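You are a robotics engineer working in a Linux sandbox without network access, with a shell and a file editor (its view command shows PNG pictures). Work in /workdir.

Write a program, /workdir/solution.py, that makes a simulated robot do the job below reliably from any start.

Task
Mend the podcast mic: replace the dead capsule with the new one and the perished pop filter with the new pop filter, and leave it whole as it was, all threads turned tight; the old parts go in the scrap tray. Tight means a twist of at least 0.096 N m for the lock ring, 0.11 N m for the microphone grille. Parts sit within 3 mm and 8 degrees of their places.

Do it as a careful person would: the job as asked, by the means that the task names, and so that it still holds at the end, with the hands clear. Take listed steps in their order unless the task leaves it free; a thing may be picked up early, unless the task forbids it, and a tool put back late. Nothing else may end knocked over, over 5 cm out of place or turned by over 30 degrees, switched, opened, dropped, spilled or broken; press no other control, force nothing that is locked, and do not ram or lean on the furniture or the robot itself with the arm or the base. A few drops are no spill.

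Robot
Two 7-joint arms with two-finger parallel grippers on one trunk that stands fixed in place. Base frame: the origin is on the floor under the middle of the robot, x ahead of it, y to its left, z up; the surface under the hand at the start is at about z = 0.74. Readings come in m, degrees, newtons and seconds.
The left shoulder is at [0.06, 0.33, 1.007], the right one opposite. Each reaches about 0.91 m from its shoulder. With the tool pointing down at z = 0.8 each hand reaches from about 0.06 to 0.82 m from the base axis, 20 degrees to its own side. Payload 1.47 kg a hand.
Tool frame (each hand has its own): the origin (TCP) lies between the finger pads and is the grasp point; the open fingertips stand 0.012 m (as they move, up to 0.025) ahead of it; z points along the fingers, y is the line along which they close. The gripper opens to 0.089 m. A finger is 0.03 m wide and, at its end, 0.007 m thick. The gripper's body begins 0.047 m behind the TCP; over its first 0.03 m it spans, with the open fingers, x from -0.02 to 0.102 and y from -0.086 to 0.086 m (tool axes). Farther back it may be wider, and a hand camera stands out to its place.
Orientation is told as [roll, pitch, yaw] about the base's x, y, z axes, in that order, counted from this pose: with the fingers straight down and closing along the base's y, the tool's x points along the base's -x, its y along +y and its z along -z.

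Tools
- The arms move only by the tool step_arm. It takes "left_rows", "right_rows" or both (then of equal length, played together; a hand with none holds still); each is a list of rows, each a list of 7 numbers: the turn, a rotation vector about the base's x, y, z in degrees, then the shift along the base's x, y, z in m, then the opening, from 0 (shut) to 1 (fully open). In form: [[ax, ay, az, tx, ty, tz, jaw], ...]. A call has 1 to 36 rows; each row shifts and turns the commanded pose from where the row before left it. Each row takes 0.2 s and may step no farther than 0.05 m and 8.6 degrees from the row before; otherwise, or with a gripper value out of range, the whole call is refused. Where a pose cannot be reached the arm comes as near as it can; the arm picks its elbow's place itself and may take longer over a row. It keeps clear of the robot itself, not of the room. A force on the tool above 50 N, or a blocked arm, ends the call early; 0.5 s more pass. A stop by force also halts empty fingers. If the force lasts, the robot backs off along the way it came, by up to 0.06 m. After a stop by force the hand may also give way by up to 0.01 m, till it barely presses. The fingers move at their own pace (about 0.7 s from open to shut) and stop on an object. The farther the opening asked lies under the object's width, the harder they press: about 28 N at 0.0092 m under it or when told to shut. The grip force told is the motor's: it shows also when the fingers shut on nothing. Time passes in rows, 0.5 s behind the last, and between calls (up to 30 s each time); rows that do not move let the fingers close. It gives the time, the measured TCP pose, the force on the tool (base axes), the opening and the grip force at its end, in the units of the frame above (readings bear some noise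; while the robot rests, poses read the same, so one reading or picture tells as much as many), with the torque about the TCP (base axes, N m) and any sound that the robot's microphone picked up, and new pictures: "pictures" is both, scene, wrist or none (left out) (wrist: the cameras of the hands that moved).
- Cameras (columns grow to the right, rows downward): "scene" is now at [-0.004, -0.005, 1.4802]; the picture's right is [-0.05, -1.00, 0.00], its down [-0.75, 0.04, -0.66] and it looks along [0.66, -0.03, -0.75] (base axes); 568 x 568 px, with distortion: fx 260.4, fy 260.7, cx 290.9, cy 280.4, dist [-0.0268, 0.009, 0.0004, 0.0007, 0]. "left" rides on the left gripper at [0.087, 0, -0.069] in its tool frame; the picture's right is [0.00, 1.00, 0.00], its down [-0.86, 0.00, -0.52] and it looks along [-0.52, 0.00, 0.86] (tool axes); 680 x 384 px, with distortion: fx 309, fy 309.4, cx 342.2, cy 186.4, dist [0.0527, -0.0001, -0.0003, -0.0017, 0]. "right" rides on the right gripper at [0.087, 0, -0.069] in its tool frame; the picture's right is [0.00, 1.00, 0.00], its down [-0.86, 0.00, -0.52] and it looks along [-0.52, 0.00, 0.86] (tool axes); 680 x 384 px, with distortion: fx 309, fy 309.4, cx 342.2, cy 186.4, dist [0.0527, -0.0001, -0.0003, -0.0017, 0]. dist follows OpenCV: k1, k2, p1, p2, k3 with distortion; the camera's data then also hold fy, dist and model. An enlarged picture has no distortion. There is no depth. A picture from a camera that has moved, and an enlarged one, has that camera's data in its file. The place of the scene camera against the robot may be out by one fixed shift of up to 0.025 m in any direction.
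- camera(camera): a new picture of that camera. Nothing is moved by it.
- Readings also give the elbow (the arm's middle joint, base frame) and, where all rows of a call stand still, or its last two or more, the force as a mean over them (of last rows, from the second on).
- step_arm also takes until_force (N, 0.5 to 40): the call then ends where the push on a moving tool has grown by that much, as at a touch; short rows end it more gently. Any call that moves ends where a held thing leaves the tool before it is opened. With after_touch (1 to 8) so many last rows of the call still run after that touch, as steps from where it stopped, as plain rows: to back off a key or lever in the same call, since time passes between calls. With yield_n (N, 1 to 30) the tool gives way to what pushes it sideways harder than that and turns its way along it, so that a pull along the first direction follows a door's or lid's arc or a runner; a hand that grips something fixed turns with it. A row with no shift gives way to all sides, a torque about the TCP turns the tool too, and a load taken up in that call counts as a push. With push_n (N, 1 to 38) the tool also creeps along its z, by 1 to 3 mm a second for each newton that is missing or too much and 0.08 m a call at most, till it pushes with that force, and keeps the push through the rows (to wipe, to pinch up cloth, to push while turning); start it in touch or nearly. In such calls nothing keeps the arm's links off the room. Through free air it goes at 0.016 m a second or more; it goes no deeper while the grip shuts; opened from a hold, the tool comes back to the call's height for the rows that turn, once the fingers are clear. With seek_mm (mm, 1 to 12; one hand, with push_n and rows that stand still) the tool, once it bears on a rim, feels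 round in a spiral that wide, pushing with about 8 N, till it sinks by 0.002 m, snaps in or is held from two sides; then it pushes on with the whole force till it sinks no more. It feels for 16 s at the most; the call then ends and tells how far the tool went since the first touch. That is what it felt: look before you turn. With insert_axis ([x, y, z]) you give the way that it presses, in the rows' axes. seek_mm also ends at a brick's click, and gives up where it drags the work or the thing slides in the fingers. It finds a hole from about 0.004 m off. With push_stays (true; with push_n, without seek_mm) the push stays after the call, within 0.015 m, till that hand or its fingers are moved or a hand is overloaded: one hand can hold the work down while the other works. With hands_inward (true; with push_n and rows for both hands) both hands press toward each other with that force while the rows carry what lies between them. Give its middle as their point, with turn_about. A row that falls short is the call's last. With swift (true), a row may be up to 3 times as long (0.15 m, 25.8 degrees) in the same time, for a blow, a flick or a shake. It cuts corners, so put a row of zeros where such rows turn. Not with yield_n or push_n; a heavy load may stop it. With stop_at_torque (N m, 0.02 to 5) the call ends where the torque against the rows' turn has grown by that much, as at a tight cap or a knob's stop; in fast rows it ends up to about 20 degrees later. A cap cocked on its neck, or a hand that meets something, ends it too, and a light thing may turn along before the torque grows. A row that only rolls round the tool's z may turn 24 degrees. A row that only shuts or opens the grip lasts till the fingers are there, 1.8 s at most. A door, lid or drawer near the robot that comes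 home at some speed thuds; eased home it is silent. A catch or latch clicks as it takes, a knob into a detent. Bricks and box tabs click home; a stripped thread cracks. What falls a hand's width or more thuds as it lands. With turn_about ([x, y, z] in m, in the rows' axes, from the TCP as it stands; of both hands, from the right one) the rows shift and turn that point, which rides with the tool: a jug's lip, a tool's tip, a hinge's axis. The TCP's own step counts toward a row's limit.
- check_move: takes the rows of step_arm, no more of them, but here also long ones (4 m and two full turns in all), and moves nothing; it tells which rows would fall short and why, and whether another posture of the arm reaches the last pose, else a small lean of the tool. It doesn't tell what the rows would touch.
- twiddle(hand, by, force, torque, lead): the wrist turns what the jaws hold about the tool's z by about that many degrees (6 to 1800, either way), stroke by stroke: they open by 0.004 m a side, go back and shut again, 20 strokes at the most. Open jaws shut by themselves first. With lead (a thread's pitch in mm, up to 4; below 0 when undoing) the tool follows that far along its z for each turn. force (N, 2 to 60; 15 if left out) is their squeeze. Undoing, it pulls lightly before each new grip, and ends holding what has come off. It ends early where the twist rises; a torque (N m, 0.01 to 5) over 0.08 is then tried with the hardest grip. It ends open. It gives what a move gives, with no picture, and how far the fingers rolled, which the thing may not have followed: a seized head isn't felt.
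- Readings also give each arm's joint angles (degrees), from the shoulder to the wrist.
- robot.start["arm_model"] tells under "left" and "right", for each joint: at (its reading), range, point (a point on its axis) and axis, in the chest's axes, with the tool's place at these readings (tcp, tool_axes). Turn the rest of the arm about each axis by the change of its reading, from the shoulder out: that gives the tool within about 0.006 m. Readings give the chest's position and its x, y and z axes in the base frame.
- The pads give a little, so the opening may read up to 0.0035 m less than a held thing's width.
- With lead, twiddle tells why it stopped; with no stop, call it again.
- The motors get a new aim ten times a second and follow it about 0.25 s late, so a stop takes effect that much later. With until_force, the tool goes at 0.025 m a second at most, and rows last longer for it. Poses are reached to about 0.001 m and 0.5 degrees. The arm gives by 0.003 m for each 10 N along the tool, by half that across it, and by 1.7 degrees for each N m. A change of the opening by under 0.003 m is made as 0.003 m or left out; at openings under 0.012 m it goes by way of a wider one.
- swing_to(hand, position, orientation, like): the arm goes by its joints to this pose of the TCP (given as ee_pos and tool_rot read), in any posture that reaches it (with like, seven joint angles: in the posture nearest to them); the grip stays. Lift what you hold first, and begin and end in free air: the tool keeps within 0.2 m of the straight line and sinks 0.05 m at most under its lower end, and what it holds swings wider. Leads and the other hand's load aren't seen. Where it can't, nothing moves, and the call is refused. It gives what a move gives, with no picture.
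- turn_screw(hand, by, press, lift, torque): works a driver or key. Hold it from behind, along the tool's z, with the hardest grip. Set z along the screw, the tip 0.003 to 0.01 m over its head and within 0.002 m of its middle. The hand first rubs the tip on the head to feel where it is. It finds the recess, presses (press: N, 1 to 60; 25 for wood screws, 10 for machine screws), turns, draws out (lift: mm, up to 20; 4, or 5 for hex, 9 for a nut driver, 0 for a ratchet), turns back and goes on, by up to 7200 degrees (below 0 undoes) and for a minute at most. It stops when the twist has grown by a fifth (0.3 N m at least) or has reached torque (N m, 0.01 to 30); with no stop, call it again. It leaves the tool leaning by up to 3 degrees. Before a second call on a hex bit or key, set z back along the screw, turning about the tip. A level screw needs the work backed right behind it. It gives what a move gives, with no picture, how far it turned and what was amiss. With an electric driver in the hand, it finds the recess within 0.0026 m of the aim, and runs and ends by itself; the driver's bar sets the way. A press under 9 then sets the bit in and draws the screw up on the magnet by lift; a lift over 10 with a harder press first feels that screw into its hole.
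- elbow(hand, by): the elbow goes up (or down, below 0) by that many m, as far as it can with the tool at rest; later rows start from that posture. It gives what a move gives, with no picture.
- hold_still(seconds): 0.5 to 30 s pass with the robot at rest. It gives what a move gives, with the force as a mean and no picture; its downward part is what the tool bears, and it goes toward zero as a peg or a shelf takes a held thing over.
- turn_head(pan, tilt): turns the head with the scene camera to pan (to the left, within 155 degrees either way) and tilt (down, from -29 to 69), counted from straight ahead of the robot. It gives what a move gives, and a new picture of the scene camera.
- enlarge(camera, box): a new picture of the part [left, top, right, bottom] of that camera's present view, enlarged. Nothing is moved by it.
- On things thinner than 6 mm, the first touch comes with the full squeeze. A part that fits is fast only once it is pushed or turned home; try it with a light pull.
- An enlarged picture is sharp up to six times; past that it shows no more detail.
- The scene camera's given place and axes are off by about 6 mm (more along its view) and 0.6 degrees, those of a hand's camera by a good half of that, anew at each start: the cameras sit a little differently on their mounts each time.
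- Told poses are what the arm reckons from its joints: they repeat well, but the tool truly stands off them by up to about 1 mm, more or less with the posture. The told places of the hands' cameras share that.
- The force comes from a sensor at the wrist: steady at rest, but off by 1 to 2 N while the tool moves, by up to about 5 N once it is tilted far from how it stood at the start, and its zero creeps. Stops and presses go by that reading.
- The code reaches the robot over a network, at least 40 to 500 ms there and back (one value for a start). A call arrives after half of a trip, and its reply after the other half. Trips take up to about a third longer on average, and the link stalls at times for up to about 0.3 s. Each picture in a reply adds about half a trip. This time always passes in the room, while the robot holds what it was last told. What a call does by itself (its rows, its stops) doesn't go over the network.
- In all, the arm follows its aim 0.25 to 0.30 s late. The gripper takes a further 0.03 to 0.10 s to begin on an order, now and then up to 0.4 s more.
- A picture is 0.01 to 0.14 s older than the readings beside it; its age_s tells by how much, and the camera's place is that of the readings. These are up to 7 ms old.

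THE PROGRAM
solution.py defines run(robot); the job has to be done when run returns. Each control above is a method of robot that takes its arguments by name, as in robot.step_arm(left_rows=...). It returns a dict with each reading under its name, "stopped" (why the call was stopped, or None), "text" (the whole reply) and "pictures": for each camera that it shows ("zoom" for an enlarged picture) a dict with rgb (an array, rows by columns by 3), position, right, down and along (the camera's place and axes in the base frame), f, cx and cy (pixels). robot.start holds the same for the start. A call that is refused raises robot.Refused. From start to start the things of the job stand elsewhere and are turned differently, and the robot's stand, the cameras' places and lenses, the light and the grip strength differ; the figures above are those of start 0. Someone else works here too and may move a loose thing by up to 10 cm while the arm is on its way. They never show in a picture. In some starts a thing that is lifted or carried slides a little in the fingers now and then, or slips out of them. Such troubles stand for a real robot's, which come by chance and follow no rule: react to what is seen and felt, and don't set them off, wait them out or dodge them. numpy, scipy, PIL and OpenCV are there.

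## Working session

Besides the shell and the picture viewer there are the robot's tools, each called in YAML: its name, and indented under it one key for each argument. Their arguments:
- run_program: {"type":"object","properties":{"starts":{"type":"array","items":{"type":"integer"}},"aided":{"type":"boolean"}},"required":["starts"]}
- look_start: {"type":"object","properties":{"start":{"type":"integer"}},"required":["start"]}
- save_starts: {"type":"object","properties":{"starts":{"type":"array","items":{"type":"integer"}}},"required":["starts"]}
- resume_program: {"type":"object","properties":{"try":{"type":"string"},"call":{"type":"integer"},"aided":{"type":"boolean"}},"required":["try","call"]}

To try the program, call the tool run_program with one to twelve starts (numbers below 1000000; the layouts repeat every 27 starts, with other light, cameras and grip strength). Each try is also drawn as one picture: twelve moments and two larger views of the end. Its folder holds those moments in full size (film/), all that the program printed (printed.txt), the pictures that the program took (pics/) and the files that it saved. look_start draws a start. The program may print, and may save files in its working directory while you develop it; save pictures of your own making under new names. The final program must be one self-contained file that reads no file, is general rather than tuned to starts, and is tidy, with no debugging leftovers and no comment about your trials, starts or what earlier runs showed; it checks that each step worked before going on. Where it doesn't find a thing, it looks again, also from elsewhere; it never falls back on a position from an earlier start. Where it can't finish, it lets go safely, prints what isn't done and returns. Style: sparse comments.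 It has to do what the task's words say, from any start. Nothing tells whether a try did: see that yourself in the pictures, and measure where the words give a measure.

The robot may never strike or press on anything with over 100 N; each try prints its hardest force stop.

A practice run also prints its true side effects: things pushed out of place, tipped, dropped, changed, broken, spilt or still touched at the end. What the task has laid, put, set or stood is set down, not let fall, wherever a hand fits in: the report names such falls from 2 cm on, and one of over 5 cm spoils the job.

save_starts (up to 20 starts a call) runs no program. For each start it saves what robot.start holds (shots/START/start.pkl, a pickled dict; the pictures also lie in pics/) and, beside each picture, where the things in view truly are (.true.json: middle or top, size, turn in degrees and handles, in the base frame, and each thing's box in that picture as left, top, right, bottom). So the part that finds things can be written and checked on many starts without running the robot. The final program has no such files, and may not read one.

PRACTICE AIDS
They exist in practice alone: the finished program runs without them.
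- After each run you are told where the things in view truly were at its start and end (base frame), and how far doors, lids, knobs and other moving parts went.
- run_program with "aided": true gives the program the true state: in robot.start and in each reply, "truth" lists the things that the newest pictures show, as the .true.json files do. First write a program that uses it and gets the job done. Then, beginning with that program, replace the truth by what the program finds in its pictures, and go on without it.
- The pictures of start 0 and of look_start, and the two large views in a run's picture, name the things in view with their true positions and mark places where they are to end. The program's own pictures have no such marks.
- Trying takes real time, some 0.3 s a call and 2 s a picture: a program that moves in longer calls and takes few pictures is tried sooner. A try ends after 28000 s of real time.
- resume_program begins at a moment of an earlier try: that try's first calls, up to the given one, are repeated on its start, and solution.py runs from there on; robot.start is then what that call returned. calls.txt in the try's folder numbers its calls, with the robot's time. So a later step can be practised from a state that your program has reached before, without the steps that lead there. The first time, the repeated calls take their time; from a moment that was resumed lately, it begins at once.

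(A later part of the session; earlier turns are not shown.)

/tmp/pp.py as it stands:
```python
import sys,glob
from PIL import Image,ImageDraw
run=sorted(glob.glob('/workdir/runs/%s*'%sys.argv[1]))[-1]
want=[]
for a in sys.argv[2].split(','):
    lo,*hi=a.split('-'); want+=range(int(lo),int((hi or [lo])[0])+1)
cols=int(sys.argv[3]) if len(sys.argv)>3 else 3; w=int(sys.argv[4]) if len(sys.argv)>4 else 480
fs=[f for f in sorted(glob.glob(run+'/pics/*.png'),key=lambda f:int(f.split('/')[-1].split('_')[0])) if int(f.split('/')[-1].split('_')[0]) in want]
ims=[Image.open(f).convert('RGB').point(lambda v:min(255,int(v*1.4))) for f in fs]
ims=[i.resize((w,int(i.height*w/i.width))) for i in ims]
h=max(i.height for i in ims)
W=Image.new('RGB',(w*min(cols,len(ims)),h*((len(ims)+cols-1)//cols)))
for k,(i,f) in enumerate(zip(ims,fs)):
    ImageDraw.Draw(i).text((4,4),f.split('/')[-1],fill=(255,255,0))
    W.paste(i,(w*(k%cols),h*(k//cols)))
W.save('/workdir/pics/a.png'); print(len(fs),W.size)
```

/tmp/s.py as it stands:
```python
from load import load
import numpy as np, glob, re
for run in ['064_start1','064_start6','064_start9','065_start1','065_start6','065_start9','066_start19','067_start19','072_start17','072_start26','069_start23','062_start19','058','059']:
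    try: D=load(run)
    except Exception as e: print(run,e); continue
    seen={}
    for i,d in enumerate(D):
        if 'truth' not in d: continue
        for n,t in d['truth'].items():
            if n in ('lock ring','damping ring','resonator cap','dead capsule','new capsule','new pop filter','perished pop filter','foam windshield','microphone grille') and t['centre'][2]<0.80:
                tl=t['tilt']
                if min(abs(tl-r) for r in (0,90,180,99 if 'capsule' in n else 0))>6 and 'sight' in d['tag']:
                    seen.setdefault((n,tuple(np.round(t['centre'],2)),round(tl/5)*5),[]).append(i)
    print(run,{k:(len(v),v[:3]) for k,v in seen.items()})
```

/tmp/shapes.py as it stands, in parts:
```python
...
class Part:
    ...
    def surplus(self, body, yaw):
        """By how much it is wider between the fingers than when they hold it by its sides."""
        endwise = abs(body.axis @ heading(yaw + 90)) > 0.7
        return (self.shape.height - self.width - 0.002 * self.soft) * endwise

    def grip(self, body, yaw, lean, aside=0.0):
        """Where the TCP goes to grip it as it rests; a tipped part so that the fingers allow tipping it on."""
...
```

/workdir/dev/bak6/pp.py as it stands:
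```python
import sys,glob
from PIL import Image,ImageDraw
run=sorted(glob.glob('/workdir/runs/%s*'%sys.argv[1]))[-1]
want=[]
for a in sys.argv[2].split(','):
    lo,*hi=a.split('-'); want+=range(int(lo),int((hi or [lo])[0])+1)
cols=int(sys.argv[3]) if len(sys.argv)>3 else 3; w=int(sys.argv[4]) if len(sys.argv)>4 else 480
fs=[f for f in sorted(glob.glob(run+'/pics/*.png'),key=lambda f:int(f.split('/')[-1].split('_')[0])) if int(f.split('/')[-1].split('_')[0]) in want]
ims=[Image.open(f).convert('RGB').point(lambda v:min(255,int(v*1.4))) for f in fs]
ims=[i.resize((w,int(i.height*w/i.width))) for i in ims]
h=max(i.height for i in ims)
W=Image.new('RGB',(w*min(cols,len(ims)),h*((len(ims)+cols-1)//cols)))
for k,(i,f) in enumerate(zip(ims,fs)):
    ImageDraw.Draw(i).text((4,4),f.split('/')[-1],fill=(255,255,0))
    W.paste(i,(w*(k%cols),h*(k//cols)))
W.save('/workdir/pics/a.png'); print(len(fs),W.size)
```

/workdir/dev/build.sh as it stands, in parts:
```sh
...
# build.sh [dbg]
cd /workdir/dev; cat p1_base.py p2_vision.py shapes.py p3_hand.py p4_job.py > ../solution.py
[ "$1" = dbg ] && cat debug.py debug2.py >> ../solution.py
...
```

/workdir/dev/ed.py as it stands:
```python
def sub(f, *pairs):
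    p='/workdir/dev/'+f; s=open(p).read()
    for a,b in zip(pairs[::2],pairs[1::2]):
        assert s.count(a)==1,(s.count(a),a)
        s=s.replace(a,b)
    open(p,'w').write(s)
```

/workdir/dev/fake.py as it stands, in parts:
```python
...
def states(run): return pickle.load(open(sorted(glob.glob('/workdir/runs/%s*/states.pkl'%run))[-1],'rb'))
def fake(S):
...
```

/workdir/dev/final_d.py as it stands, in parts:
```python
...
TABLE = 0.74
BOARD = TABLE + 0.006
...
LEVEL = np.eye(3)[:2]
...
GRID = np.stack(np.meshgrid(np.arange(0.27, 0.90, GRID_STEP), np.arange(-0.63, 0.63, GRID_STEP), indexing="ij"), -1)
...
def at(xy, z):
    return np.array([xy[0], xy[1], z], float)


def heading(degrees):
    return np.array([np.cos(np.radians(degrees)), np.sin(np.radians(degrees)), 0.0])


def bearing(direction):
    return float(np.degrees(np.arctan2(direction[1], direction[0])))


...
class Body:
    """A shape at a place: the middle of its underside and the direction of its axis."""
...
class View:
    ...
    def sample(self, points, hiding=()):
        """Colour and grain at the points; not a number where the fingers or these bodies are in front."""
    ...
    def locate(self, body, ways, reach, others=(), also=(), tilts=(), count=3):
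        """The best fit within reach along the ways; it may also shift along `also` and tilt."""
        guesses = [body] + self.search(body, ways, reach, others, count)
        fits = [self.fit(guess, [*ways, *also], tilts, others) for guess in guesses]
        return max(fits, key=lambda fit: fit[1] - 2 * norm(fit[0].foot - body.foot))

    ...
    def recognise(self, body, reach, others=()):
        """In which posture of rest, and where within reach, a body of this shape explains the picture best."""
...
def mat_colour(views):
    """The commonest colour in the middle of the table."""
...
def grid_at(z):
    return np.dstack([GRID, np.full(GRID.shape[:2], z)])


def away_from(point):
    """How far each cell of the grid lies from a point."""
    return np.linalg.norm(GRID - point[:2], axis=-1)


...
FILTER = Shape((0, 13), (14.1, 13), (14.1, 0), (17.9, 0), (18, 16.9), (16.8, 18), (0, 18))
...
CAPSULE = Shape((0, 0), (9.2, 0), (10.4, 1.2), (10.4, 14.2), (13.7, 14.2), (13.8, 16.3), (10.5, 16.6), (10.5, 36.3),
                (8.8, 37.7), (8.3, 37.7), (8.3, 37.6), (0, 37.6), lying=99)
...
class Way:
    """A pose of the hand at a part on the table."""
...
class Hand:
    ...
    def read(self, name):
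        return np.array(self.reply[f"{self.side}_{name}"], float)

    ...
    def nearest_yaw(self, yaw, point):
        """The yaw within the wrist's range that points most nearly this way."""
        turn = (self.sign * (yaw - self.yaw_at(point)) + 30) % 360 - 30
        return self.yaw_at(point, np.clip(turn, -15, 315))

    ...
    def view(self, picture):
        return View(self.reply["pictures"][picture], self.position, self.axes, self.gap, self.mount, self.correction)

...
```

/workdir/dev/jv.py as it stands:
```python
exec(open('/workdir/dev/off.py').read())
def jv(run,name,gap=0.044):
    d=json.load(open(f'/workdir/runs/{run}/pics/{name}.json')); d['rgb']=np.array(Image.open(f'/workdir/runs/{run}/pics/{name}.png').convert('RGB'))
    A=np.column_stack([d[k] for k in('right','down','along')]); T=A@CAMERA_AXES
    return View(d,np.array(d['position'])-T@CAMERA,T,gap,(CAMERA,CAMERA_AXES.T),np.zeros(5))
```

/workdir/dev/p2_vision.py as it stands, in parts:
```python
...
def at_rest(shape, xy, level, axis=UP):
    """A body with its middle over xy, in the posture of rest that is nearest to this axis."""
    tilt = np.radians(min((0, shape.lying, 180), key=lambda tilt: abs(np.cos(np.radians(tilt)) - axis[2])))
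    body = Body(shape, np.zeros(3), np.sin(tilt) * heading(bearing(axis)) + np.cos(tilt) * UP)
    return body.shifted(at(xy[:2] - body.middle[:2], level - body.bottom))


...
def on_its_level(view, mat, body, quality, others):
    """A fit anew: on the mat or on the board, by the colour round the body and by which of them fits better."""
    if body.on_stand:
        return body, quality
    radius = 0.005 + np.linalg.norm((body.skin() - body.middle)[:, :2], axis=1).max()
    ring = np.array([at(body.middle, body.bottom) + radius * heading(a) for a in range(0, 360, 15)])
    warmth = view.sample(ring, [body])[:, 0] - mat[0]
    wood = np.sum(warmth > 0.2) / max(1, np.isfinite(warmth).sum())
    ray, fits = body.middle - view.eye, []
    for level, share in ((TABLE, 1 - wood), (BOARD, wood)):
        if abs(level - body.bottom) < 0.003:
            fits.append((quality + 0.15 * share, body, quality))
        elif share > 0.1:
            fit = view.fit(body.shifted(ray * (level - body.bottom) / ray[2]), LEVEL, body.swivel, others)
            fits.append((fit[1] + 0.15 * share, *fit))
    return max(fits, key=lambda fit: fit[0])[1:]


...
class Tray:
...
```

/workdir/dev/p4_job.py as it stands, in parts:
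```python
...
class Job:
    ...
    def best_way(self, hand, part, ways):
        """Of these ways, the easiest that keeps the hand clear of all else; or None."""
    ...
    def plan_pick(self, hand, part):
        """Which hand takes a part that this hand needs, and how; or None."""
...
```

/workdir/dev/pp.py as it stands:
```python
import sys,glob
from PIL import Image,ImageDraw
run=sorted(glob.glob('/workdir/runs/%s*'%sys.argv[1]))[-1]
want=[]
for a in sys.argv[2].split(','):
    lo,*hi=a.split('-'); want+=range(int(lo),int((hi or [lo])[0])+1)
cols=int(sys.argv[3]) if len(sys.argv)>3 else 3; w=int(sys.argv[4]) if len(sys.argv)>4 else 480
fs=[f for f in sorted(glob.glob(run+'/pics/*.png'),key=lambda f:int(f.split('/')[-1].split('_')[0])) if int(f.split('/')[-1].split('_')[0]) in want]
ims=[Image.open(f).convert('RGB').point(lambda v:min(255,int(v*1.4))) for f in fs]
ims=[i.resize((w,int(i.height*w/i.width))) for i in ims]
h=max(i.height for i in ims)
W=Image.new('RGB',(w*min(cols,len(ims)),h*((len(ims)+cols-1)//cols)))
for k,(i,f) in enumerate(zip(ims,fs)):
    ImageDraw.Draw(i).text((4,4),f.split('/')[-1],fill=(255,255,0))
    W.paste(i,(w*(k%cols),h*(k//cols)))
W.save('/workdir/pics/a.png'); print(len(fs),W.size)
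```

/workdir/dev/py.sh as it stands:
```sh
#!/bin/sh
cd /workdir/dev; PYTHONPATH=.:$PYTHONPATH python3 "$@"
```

View /workdir/pics/a.png

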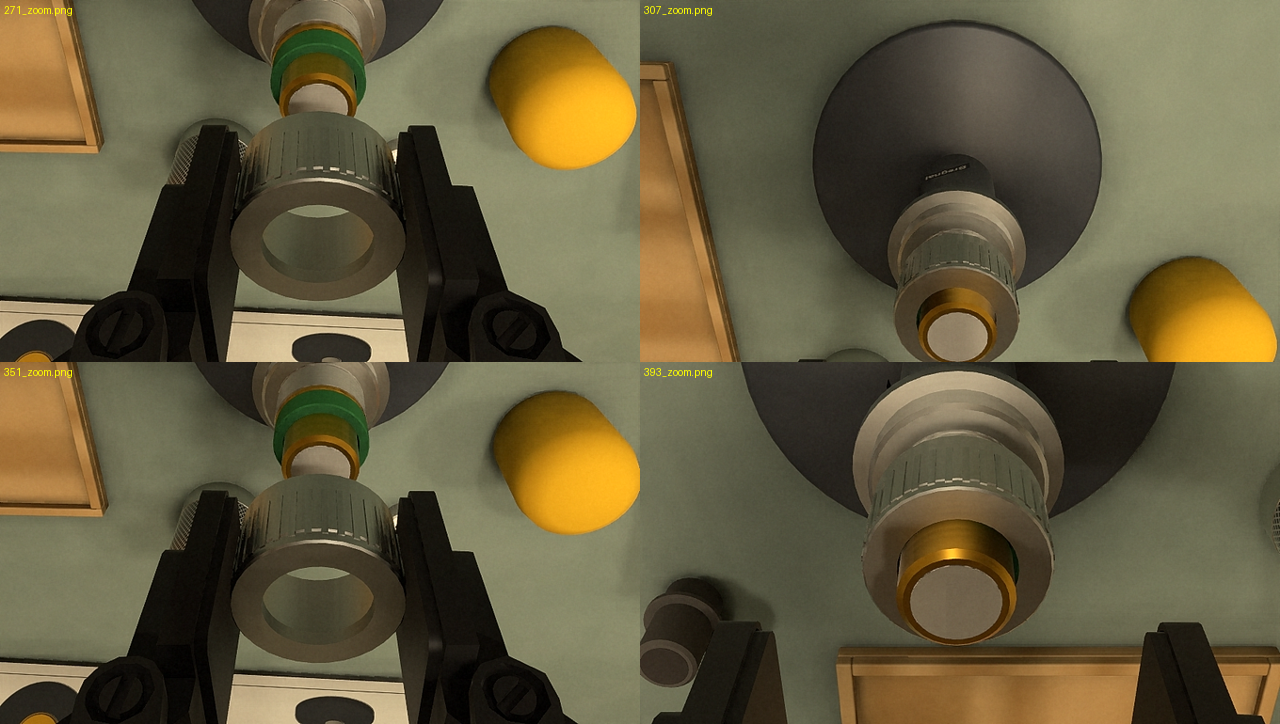

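run_program:
  starts: [216,245,301,412]

```text
start 216: the program ran to its end; ended at 1177 s after 514 calls; force stops 0; side effects: mc old filter was dropped, not set down; picture: runs/080_start216/film.png
truly, at the start (base frame, m): podcast mic middle [0.661, -0.014, 0.795], turned -71.0 degrees; new capsule middle [0.551, -0.198, 0.765], turned 117.0 degrees; new pop filter middle [0.596, -0.252, 0.755], turned 33.0 degrees; foam windshield middle [0.661, -0.014, 0.875], turned -71.0 degrees; microphone grille middle [0.661, -0.014, 0.86], turned -71.0 degrees; scrap top [0.673, 0.18, 0.744], turned -112.0 degrees; scrap tray middle [0.673, 0.18, 0.752], turned -112.0 degrees
truly, at the end (base frame, m): podcast mic middle [0.661, -0.014, 0.795], turned -71.0 degrees; foam windshield middle [0.662, -0.013, 0.875], turned -66.0 degrees; microphone grille middle [0.661, -0.014, 0.86], turned 67.0 degrees; dead capsule middle [0.666, 0.158, 0.763], turned -49.0 degrees; perished pop filter middle [0.77, -0.018, 0.758], turned 135.0 degrees; scrap top [0.673, 0.18, 0.744], turned -112.0 degrees; spares board middle [0.584, -0.331, 0.745], turned -72.0 degrees; red tour t-shirt middle [0.6, 0.651, 0.781], its own corners (two of the hem, then the upper outer ends) [[0.464, 0.695, 0.742], [0.6, 0.669, 0.741], [0.514, 0.574, 0.743], [0.53, 0.73, 0.741]], the middle of its top edge [0.739, 0.642, 0.749], 13% lying open; scrap tray middle [0.673, 0.18, 0.752], turned -112.0 degrees
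Trouble: the perished pop filter slipped out of the fingers
Trouble: the perished pop filter is out of reach
Trouble: the perished pop filter is out of reach
Trouble: the perished pop filter is out of reach
Trouble: the perished pop filter is out of reach
Trouble: the perished pop filter is out of reach
Trouble: the perished pop filter is out of reach
Trouble: the perished pop filter is out of reach
Trouble: the perished pop filter is out of reach
Not done: scrap the perished pop filter

start 245: the program ran to its end; ended at 854 s after 413 calls; force stops 0; side effects: none; picture: runs/080_start245/film.png
truly, at the start (base frame, m): podcast mic middle [0.642, 0.101, 0.795], turned -82.0 degrees; new capsule middle [0.646, -0.103, 0.765], turned -31.0 degrees; new pop filter middle [0.726, -0.131, 0.755], turned -44.0 degrees; foam windshield middle [0.642, 0.101, 0.875], turned -82.0 degrees; microphone grille middle [0.642, 0.101, 0.86], turned -82.0 degrees; scrap top [0.637, 0.364, 0.744], turned -88.0 degrees
truly, at the end (base frame, m): podcast mic middle [0.641, 0.101, 0.795], turned -82.0 degrees; foam windshield middle [0.642, 0.101, 0.875], turned -83.0 degrees; lock ring middle [0.641, 0.101, 0.854], turned -120.0 degrees; microphone grille middle [0.641, 0.101, 0.86], turned 108.0 degrees; dead capsule middle [0.639, 0.384, 0.763], turned 14.0 degrees; perished pop filter middle [0.646, 0.339, 0.753], turned -9.0 degrees; scrap top [0.637, 0.364, 0.744], turned -88.0 degrees; scrap tray middle [0.637, 0.364, 0.752], turned -88.0 degrees; spares board middle [0.693, -0.194, 0.745], turned -95.0 degrees
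The mic is mended.

start 301: the program ran to its end; ended at 479 s after 295 calls; force stops 0; side effects: none; picture: runs/080_start301/film.png
truly, at the start (base frame, m): podcast mic middle [0.617, 0.027, 0.795], turned -50.0 degrees; new capsule middle [0.57, -0.252, 0.765], turned -18.0 degrees; new pop filter middle [0.658, -0.184, 0.755], turned 150.0 degrees; foam windshield middle [0.617, 0.027, 0.875], turned -50.0 degrees; microphone grille middle [0.617, 0.027, 0.86], turned -50.0 degrees; scrap top [0.613, 0.298, 0.744], turned -123.0 degrees; scrap tray middle [0.613, 0.298, 0.752], turned -123.0 degrees
truly, at the end (base frame, m): podcast mic middle [0.617, 0.027, 0.795], turned -50.0 degrees; new capsule middle [0.572, -0.25, 0.765], turned -18.0 degrees; damping ring middle [0.637, 0.151, 0.744], turned -38.0 degrees; resonator cap middle [0.492, 0.092, 0.745], turned -41.0 degrees; new pop filter middle [0.658, -0.184, 0.755], turned 150.0 degrees; foam windshield middle [0.546, 0.166, 0.768], turned -28.0 degrees; lock ring middle [0.506, -0.058, 0.75], turned 130.0 degrees; microphone grille middle [0.695, 0.19, 0.773], turned 173.0 degrees; dead capsule middle [0.601, 0.278, 0.763], turned 2.0 degrees; perished pop filter middle [0.625, 0.32, 0.753], turned -12.0 degrees; scrap top [0.613, 0.298, 0.744], turned -123.0 degrees; spares board middle [0.597, -0.279, 0.745], turned -91.0 degrees; scrap tray middle [0.613, 0.298, 0.752], turned -123.0 degrees
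Trouble: the perished pop filter slipped out of the fingers
Trouble: the fingers did not get hold of the new capsule
Trouble: the fingers did not get hold of the new capsule
Trouble: the fingers did not get hold of the new capsule
Trouble: the fingers did not get hold of the new capsule
Trouble: the fingers did not get hold of the new capsule
Trouble: the fingers did not get hold of the new capsule
Trouble: the fingers did not get hold of the new capsule
Trouble: the fingers did not get hold of the new capsule
Not done: fit the new capsule; fit the damping ring; fit the lock ring; fit the resonator cap; fit the new pop filter; fit the grille; fit the foam windshield; scrap the dead capsule; scrap the perished pop filter

start 412: the program ran to its end; ended at 728 s after 401 calls; force stops 0; side effects: none; picture: runs/080_start412/film.png
truly, at the start (base frame, m): podcast mic middle [0.55, -0.037, 0.795], turned -31.0 degrees; new capsule middle [0.541, -0.384, 0.765], turned 51.0 degrees; new pop filter middle [0.63, -0.312, 0.755], turned 66.0 degrees; foam windshield middle [0.55, -0.037, 0.875], turned -31.0 degrees; microphone grille middle [0.55, -0.037, 0.86], turned -31.0 degrees; scrap top [0.563, 0.213, 0.744], turned -69.0 degrees; scrap tray middle [0.563, 0.213, 0.752], turned -69.0 degrees; spares board middle [0.612, -0.35, 0.745], turned -105.0 degrees
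truly, at the end (base frame, m): podcast mic middle [0.55, -0.037, 0.795], turned -32.0 degrees; foam windshield middle [0.55, -0.036, 0.875], turned -34.0 degrees; microphone grille middle [0.55, -0.037, 0.86], turned 106.0 degrees; dead capsule middle [0.569, 0.192, 0.763], turned 157.0 degrees; perished pop filter middle [0.555, 0.237, 0.753], turned 68.0 degrees; scrap top [0.563, 0.213, 0.744], turned -69.0 degrees; spares board middle [0.612, -0.35, 0.745], turned -105.0 degrees; scrap tray middle [0.563, 0.213, 0.752], turned -69.0 degrees; red tour t-shirt middle [0.6, 0.651, 0.781], its own corners (two of the hem, then the upper outer ends) [[0.464, 0.695, 0.742], [0.6, 0.669, 0.741], [0.514, 0.574, 0.743], [0.53, 0.729, 0.741]], the middle of its top edge [0.739, 0.642, 0.749], 13% lying open
The mic is mended.
```

```bash
cd /workdir; ls runs/080_start301/pics | grep png | tr '\n' ' ' | cut -c600-2500; echo; tail -75 runs/080_start301/calls.txt | awk '{printf "%s:%s:%s ", $1,$2,substr($4,1,4)}'; echo; ls runs/080_start216/pics | grep png | tr '\n' ' ' | cut -c1-1200
```

```text
m.png 189_zoom.png 192_left.png 193_zoom.png 199_zoom.png 202_zoom.png 207_zoom.png 210_left.png 211_zoom.png 216_zoom.png 219_zoom.png 225_zoom.png 227_left.png 228_zoom.png 234_zoom.png 238_right.png 240_right.png 245_left.png 247_left.png 248_zoom.png 253_zoom.png 256_zoom.png 264_zoom.png 267_zoom.png 274_zoom.png 278_zoom.png 285_zoom.png 288_zoom.png 297_zoom.png 300_zoom.png 308_zoom.png 311_zoom.png 318_zoom.png 321_zoom.png 328_zoom.png 331_zoom.png 

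221:356.2:step 222:358.3:step 223:359.3:step 224:361.6:step 225:362.7:step 226:364.1:step 227:364.2:enla 228:369.1:step 229:371.9:step 230:372.0:enla 231:373.1:step 232:374.2:step 233:375.2:step 234:377.5:step 235:378.6:step 236:380.0:step 237:380.1:enla 238:384.9:step 239:387.9:step 240:388.0:enla 241:389.1:step 242:390.4:step 243:391.4:step 244:393.7:step 245:394.9:step 246:396.3:step 247:396.4:enla 248:402.0:step 249:404.8:step 250:404.9:enla 251:406.1:step 252:407.1:step 253:408.2:step 254:410.4:step 255:411.9:step 256:413.0:step 257:414.4:step 258:414.5:enla 259:419.3:step 260:422.4:step 261:422.5:enla 262:423.7:step 263:424.9:step 264:425.9:step 265:428.2:step 266:430.0:step 267:431.5:step 268:431.6:enla 269:436.1:step 270:438.9:step 271:439.0:enla 272:440.3:step 273:441.3:step 274:442.4:step 275:444.6:step 276:445.6:step 277:447.0:step 278:447.1:enla 279:453.9:step 280:454.0:enla 281:455.2:step 282:456.2:step 283:457.2:step 284:459.5:step 285:460.6:step 286:462.0:step 287:462.1:enla 288:467.9:step 289:470.8:step 290:470.8:enla 291:472.0:step 292:473.3:step 293:474.3:step 294:476.6:step 295:479.0:step 
000_left.png 000_right.png 000_scene.png 001_left.png 002_right.png 004_left.png 007_left.png 009_right.png 012_right.png 013_right.png 014_zoom.png 015_right.png 017_zoom.png 021_zoom.png 023_zoom.png 025_zoom.png 032_zoom.png 035_zoom.png 037_zoom.png 041_zoom.png 048_zoom.png 050_right.png 051_zoom.png 058_zoom.png 062_zoom.png 089_zoom.png 092_right.png 093_zoom.png 099_zoom.png 102_zoom.png 112_zoom.png 118_zoom.png 119_zoom.png 121_right.png 122_zoom.png 125_zoom.png 130_zoom.png 133_right.png 134_zoom.png 140_zoom.png 143_zoom.png 168_zoom.png 170_right.png 171_zoom.png 177_zoom.png 180_zoom.png 186_zoom.png 188_right.png 189_zoom.png 194_zoom.png 198_zoom.png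 203_zoom.png 205_right.png 206_zoom.png 212_zoom.png 216_zoom.png 220_zoom.png 223_zoom.png 226_zoom.png 227_zoom.png 233_zoom.png 237_zoom.png 239_zoom.png 242_zoom.png 246_zoom.png 247_zoom.png 252_zoom.png 257_zoom.png 259_zoom.png 262_zoom.png 265_zoom.png 266_zoom.png 297_zoom.png 302_zoom.png 304_zoom.png 308_zoom.png 311_zoom.png 312_zoom.png 317_zoom.png 325_zoom.png 332_zoom.png 334_zoom.png 337_zoom.png 341_zoom.png 342_zoom.png 350_zoom.png 353_zoom.png 355_zoom.png 359_zoom.png 362_zoom.png 363_zoom.png 391
```

```bash
cd /workdir/dev; ./py.sh pp.py 080_start301 234-278 4 480; cp ../pics/a.png ../pics/b.png; ./py.sh pp.py 080_start216 102-125 4 480; ls ../runs/080_start216/pics | grep png | tr '\n' ' ' | cut -c1190-2500
```

```text
12 (1920, 813)
7 (1920, 542)
oom.png 391_zoom.png 397_zoom.png 399_zoom.png 402_zoom.png 405_zoom.png 406_zoom.png 411_zoom.png 417_zoom.png 421_zoom.png 423_zoom.png 426_zoom.png 429_left.png 430_zoom.png 436_zoom.png 440_left.png 441_zoom.png 442_zoom.png 443_zoom.png 444_zoom.png 449_right.png 450_zoom.png 455_left.png 456_zoom.png 457_zoom.png 459_zoom.png 460_zoom.png 463_right.png 464_zoom.png 470_left.png 471_zoom.png 472_zoom.png 473_zoom.png 474_zoom.png 478_right.png 479_zoom.png 485_left.png 486_zoom.png 487_zoom.png 488_zoom.png 489_zoom.png 492_right.png 493_zoom.png 499_left.png 500_zoom.png 501_zoom.png 502_zoom.png 503_zoom.png 506_right.png 507_zoom.png 513_left.png 514_zoom.png 515_zoom.png 516_zoom.png 517_zoom.png 520_right.png 521_zoom.png 527_left.png 528_zoom.png 534_zoom.png 535_right.png 536_zoom.png 537_zoom.png 543_right.png 544_zoom.png 550_zoom.png 551_right.png 552_zoom.png 553_zoom.png 554_zoom.png 555_zoom.png 562_right.png 563_zoom.png 564_zoom.png 565_zoom.png 566_zoom.png 568_right.png 569_zoom.png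 570_zoom.png 
```

View /workdir/pics/b.png

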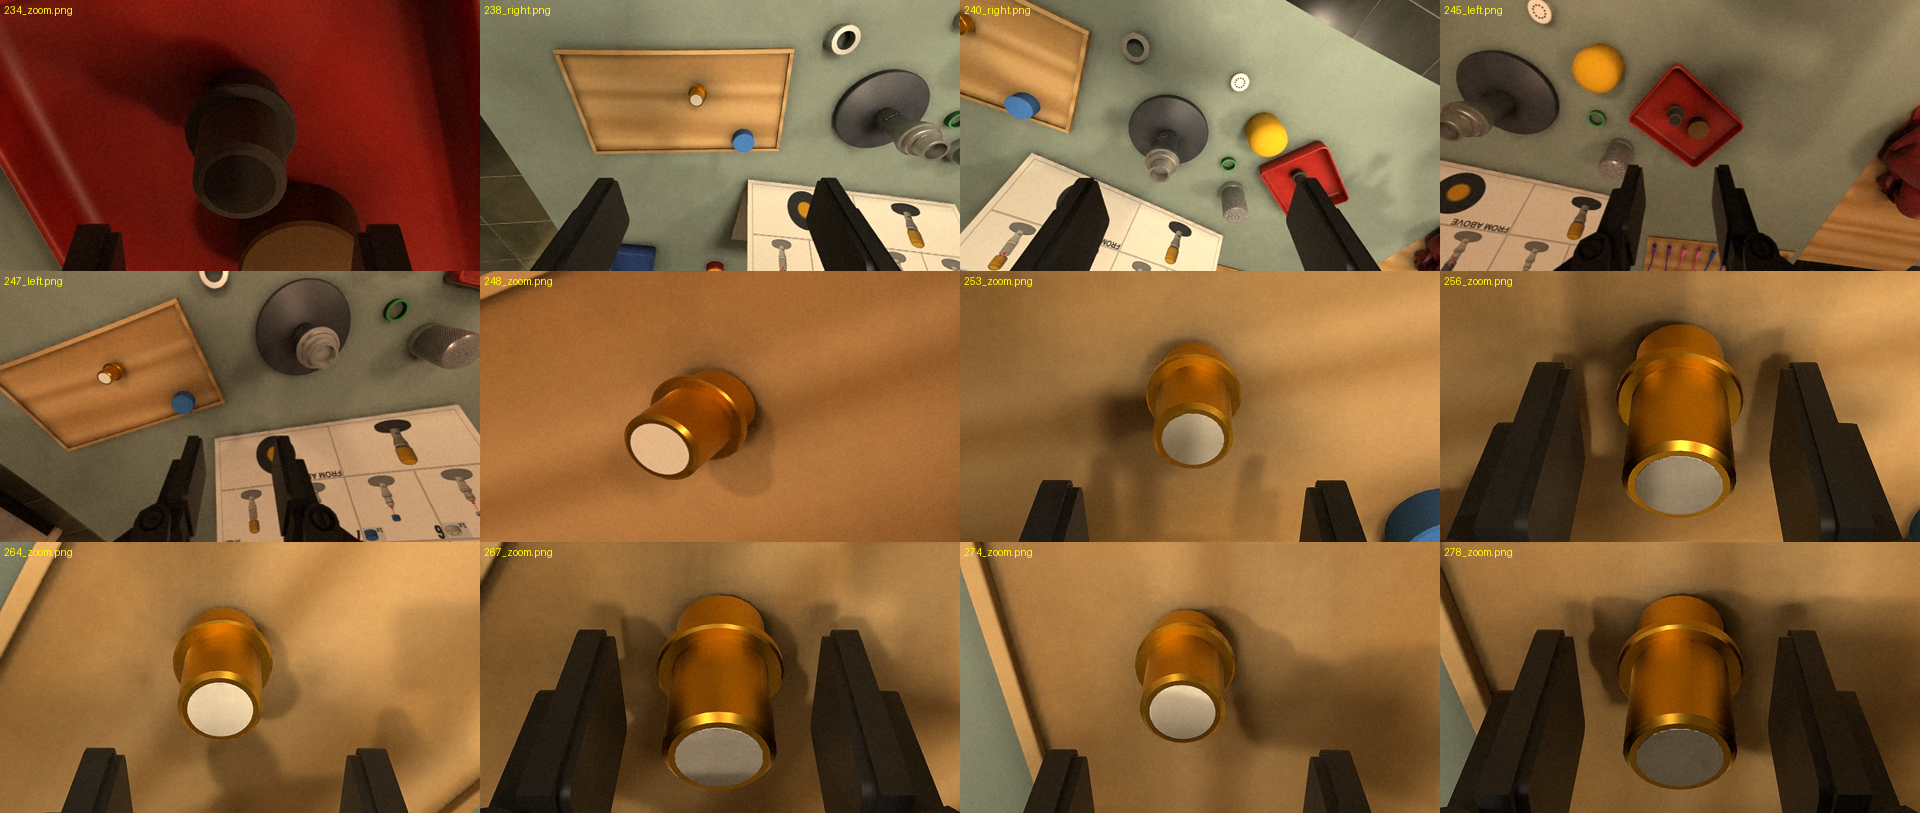

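View /workdir/pics/a.png

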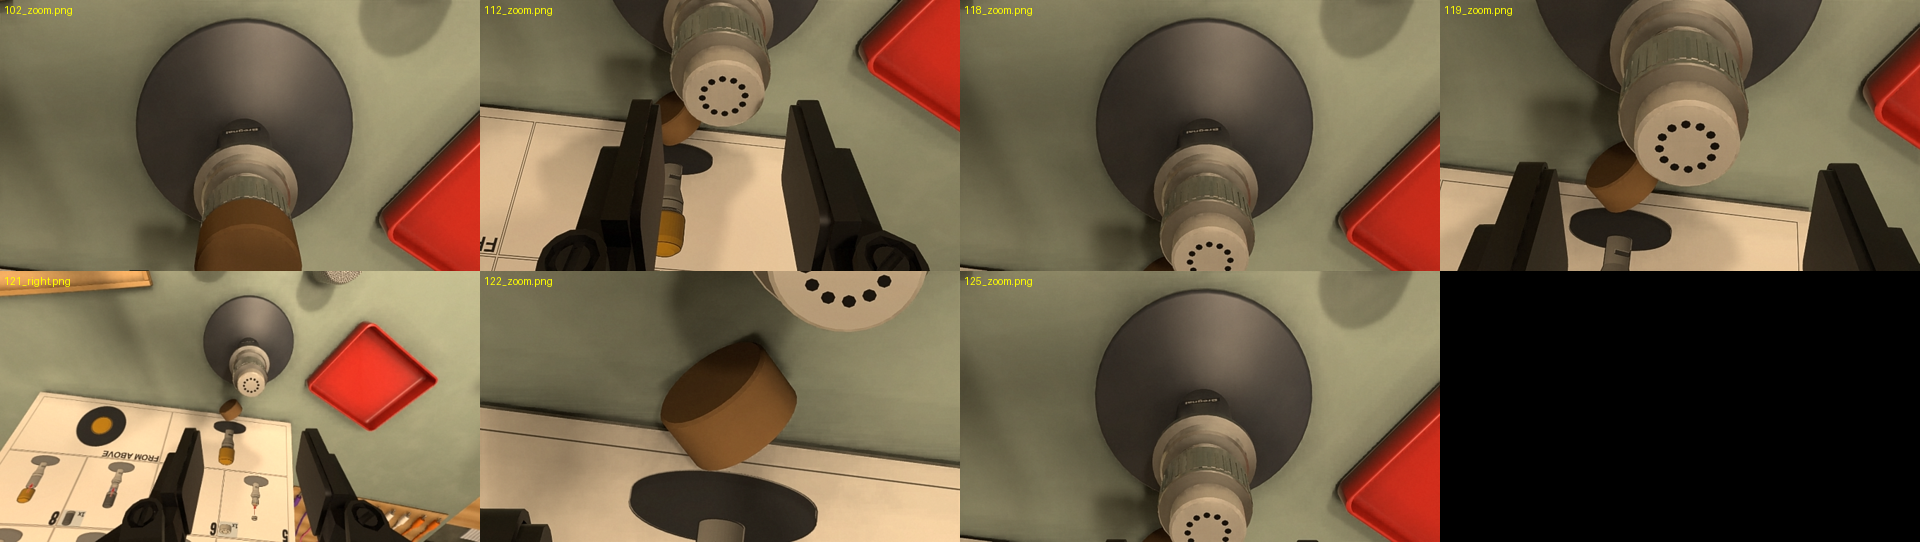

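```bash
cd /workdir/dev; cat > /tmp/t4.py <<'EOF'
exec(open('/workdir/dev/jv.py').read())
for n in ('253_zoom','256_zoom','267_zoom','278_zoom'):
    v=jv('080_start301',n,0.0436)
    print(n,'tcp',np.round(v.tcp,4).tolist(),'z axis',v.tool[:,2])
    for lev in (TABLE,BOARD):
        b=Body(CAPSULE,at((0.571,-0.251),lev))
        f,q=v.locate(b,LEVEL,0.012); print('  ',lev,np.round(f.foot,4).tolist(),round(q,2))
    ring=np.array([at(f.middle,f.bottom)+0.019*heading(a) for a in range(0,360,15)])
    print('  ring r-g',np.round(v.sample(ring,[f])[:,0],2))
views=[jv('080_start301',n,0.089) for n in ('004_left','006_left')] if os.path.exists('/workdir/runs/080_start301/pics/006_left.png') else [jv('080_start301','004_left',0.089)]
print(mat_colour(views))
EOF
timeout 100 ./py.sh /tmp/t4.py; ./py.sh pp.py 080_start216 534-544 4 480
```

```text
253_zoom tcp [0.5729, -0.2522, 0.842] z axis [ 0. -0. -1.]
   0.74 [0.5769, -0.2579, 0.74] 0.66
   0.746 [0.5727, -0.2544, 0.746] 0.68
  ring r-g [ nan  nan  nan  nan 0.32 0.29 0.27 0.27 0.28 0.29 0.28 0.29 0.28 0.29 0.27 0.28 0.28 0.27  nan  nan  nan  nan  nan  nan]
256_zoom tcp [0.5758, -0.2543, 0.7859] z axis [-0. -0. -1.]
   0.74 [0.5784, -0.258, 0.74] 0.67
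   0.746 [0.5738, -0.2541, 0.746] 0.68
  ring r-g [ nan  nan  nan  nan 0.31 0.27 0.27 0.27 0.28 0.27 0.29 0.28 0.29 0.28 0.28 0.28 0.29 0.29  nan  nan  nan  nan  nan  nan]
267_zoom tcp [0.5741, -0.2556, 0.7856] z axis [-0.    0.01 -1.  ]
   0.74 [0.5712, -0.2512, 0.74] 0.66
   0.746 [0.5745, -0.2566, 0.746] 0.72
  ring r-g [ nan  nan 0.29 0.29 0.3  0.29 0.28 0.26 0.26 0.27 0.27 0.27 0.29 0.28 0.3  0.28  nan  nan  nan  nan  nan  nan  nan  nan]
278_zoom tcp [0.5707, -0.2555, 0.7857] z axis [ 0. -0. -1.]
   0.74 [0.571, -0.2509, 0.74] 0.69
   0.746 [0.5693, -0.2545, 0.746] 0.72
  ring r-g [0.28 0.29 0.3  0.3  0.3  0.28 0.27 0.28 0.27 0.28 0.28 0.29 0.34  nan  nan  nan  nan  nan  nan  nan  nan  nan  nan 0.3 ]
[ 0.11 -0.28  4.43  0.  ]
6 (1920, 542)
```

View /workdir/pics/a.png

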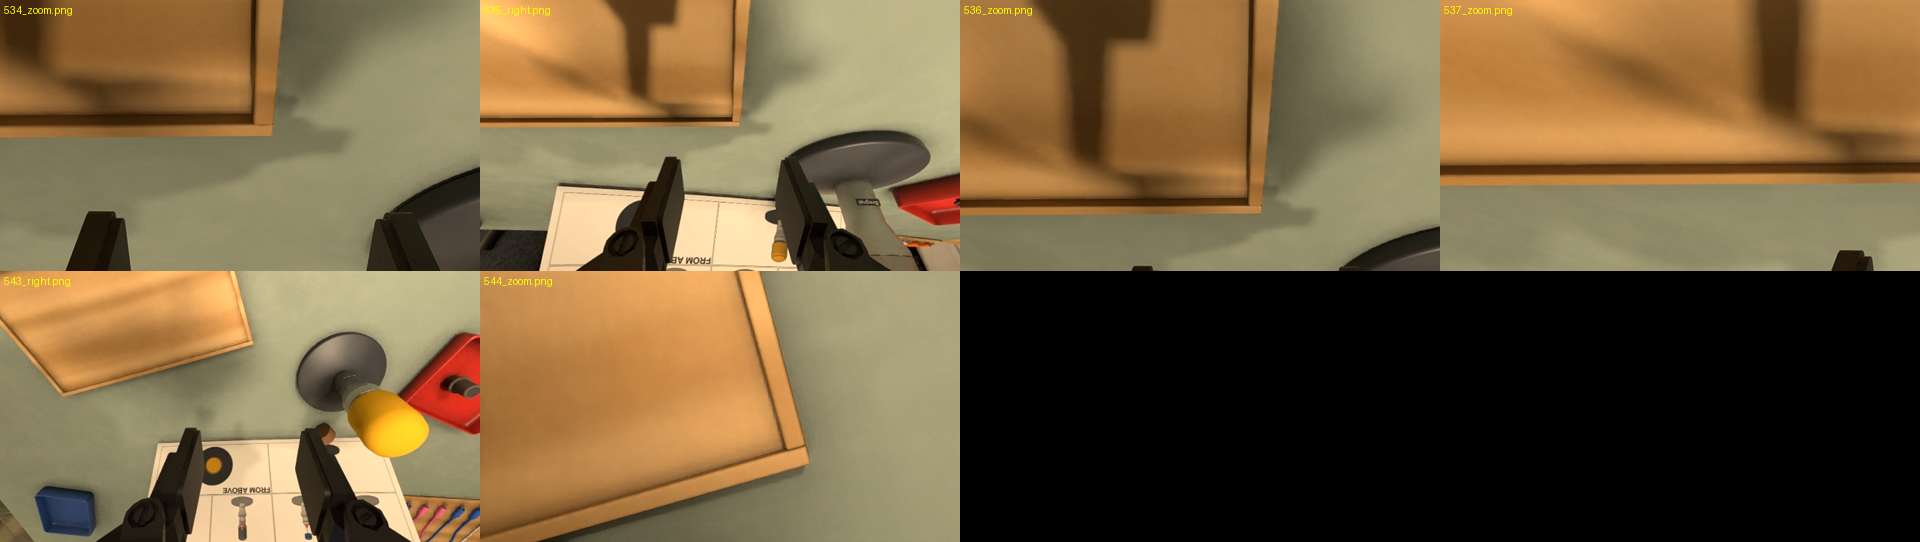

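```bash
cd /workdir/dev; cat fake.py | head -30; cat > /tmp/t5.py <<'EOF'
exec(open('/workdir/dev/jv.py').read())
import re
# board and mat colours in the first wide views
for run,board in (('080_start301',(.597,-.279)),('080_start216',(.584,-.331)),('080_start412',(.612,-.35)),('080_start245',(.693,-.194)),('079_start101',(.643,-.241)),('079_start117',(.648,-.383)),('079_start133',(.609,-.287)),('076_start39',(.577,-.301))):
    names=sorted(os.path.basename(f)[:-4] for f in glob.glob(f'/workdir/runs/{run}/pics/0[01]*_right.png'))[2:4]
    vs=[jv(run,n,0.089) for n in names]; mat=mat_colour(vs)
    c=np.vstack([v.sample(grid_at(BOARD)[away_from(np.array(board))<0.045]) for v in vs])-mat; c=c[np.isfinite(c[:,0])]
    m=np.vstack([v.sample(grid_at(TABLE)[60:130,110:200]).reshape(-1,4) for v in vs])-mat; m=m[np.isfinite(m[:,0])]; m=m[(abs(m[:,0])<.12)&(abs(m[:,1])<.25)]
    print(run,'board r-g',np.percentile(c[:,0],[10,50]),'r-b',np.percentile(c[:,0]-c[:,1],[10,50]),'| mat r-b',np.percentile(m[:,0]-m[:,1],[50,90,98]))
v=jv('080_start301','256_zoom',0.0436); ring=np.array([at((.574,-.254),BOARD)+0.019*heading(a) for a in range(90,270,15)]); c=v.sample(ring); print(c[:,0]-c[:,1]-.39)
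v=jv('080_start216','122_zoom',0.052); f,q=v.recognise(Body(FILTER,at((.77,-.018),TABLE)),0.015); print(f.middle,f.axis,bearing(f.axis),q)
EOF
timeout 100 ./py.sh /tmp/t5.py
```

```text
import sys,glob,pickle
src=''.join(open('/workdir/dev/%s.py'%f).read() for f in ('p1_base','p2_vision','shapes','p3_hand','p4_job'))
exec(src)
def states(run): return pickle.load(open(sorted(glob.glob('/workdir/runs/%s*/states.pkl'%run))[-1],'rb'))
def fake(S):
    j=Job.__new__(Job); j.hands=[]; j.failures=[]
    for side in SHOULDER:
        h=Hand.__new__(Hand); h.side=side; h.sign=1 if side=='left' else -1; h.load=None; j.hands.append(h)
    j.left,j.right=j.hands; j.parts=parts()
    (j.foam, j.grille, j.old_filter, j.cap, j.lock, j.damper, j.old_capsule, j.new_capsule, j.new_filter) = j.parts
    j.mic=np.array(S['mic']); j.tray=Tray(np.array(S['tray'][1]),np.array(S['tray'][2]),S['tray'][0]); j.worker=j.left if S['worker']=='left' else j.right
    j.free=np.unpackbits(np.frombuffer(S['free'],np.uint8))[:GRID[...,0].size].reshape(GRID.shape[:2])>0
    P={p.name:p for p in j.parts}; j.stack=[P[n] for n in S['stack']]
    for n,(b,near) in S['parts'].items(): P[n].body=b and Body(P[n].shape,np.array(b[0]),np.array(b[1]))
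    return j
080_start301 board r-g [0.27 0.29] r-b [0.53 0.58] | mat r-b [0.   0.01 0.07]
080_start216 board r-g [0.26 0.29] r-b [0.53 0.57] | mat r-b [0.   0.01 0.1 ]
080_start412 board r-g [0.02 0.29] r-b [-0.11  0.57] | mat r-b [-0.    0.01  0.04]
080_start245 board r-g [0.26 0.29] r-b [0.54 0.59] | mat r-b [0.   0.02 0.12]
079_start101 board r-g [0.27 0.29] r-b [0.54 0.58] | mat r-b [-0.    0.01  0.09]
079_start117 board r-g [-0.27  0.28] r-b [-0.67  0.57] | mat r-b [-0.    0.02  0.08]
079_start133 board r-g [0.27 0.29] r-b [0.53 0.57] | mat r-b [0.   0.01 0.07]
076_start39 board r-g [0.27 0.29] r-b [0.53 0.58] | mat r-b [-0.    0.02  0.09]
[0.39 0.33 0.36 0.36 0.37 0.38 0.35 0.39 0.36 0.39 0.4  0.43]
[ 0.77 -0.01  0.76] [-0.73 -0.68  0.  ] -136.7719245535798 0.7132202619435302
```

```bash
cd /workdir/dev; mkdir -p bak7; cp p*.py shapes.py bak7/; cat > /tmp/e.py <<'EOF'
from ed import sub
sub('p2_vision.py','''    warmth = view.sample(ring, [body])[:, 0] - mat[0]
    wood = np.sum(warmth > 0.2) / max(1, np.isfinite(warmth).sum())''',
'''    warmth = (view.sample(ring, [body]) - mat)[:, :2] @ [1, -1]
    wood = np.sum(warmth > 0.22) / max(1, np.isfinite(warmth).sum())''')
EOF
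./py.sh /tmp/e.py; cat > /tmp/t6.py <<'EOF'
exec(open('/workdir/dev/fake.py').read())
j=fake(states('077_start39')[408]); j.mic=np.array([.661,-.014]); j.tray=Tray(np.array([.673,.18]),heading(-112)[:2],0); j.free[:]=True; j.free[GRID[...,0]>.79]=False
for p in j.parts: p.body=None
p=j.old_filter; p.body=at_rest(FILTER,np.array([.77,-.018]),TABLE,heading(-137))
print(j.plan_pick(j.left,p))
for h in j.hands:
  for lean in (15,20,25):
    ok=[]
    for turn in range(0,360,10):
        yaw=h.nearest_yaw(43+turn,p.body.middle)
        op=p.shape.height+.016 if p.surplus(p.body,yaw) else p.wide
        w=Way(p.grip(p.body,yaw,lean),yaw,lean,op)
        if j.best_way(h,p,[w]): ok.append(turn)
    print(h.side,lean,ok)
EOF
timeout 100 ./py.sh /tmp/t6.py
```

```text
Traceback (most recent call last):
  File "/tmp/t6.py", line 2, in <module>
    j=fake(states('077_start39')[408]); j.mic=np.array([.661,-.014]); j.tray=Tray(np.array([.673,.18]),heading(-112)[:2],0); j.free[:]=True; j.free[GRID[...,0]>.79]=False
  File "<string>", line 11, in fake
TypeError: tuple indices must be integers or slices, not str
```

```bash
cd /workdir/dev; sed -i "s/states('077_start39')\[408\])/states('077_start39')[408][2])/" /tmp/t6.py; timeout 100 ./py.sh /tmp/t6.py; ./py.sh pp.py 080_start301 96-135 5 384
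```

```text
None
left 15 []
left 20 []
left 25 []
right 15 []
right 20 []
right 25 []
7 (1920, 434)
```

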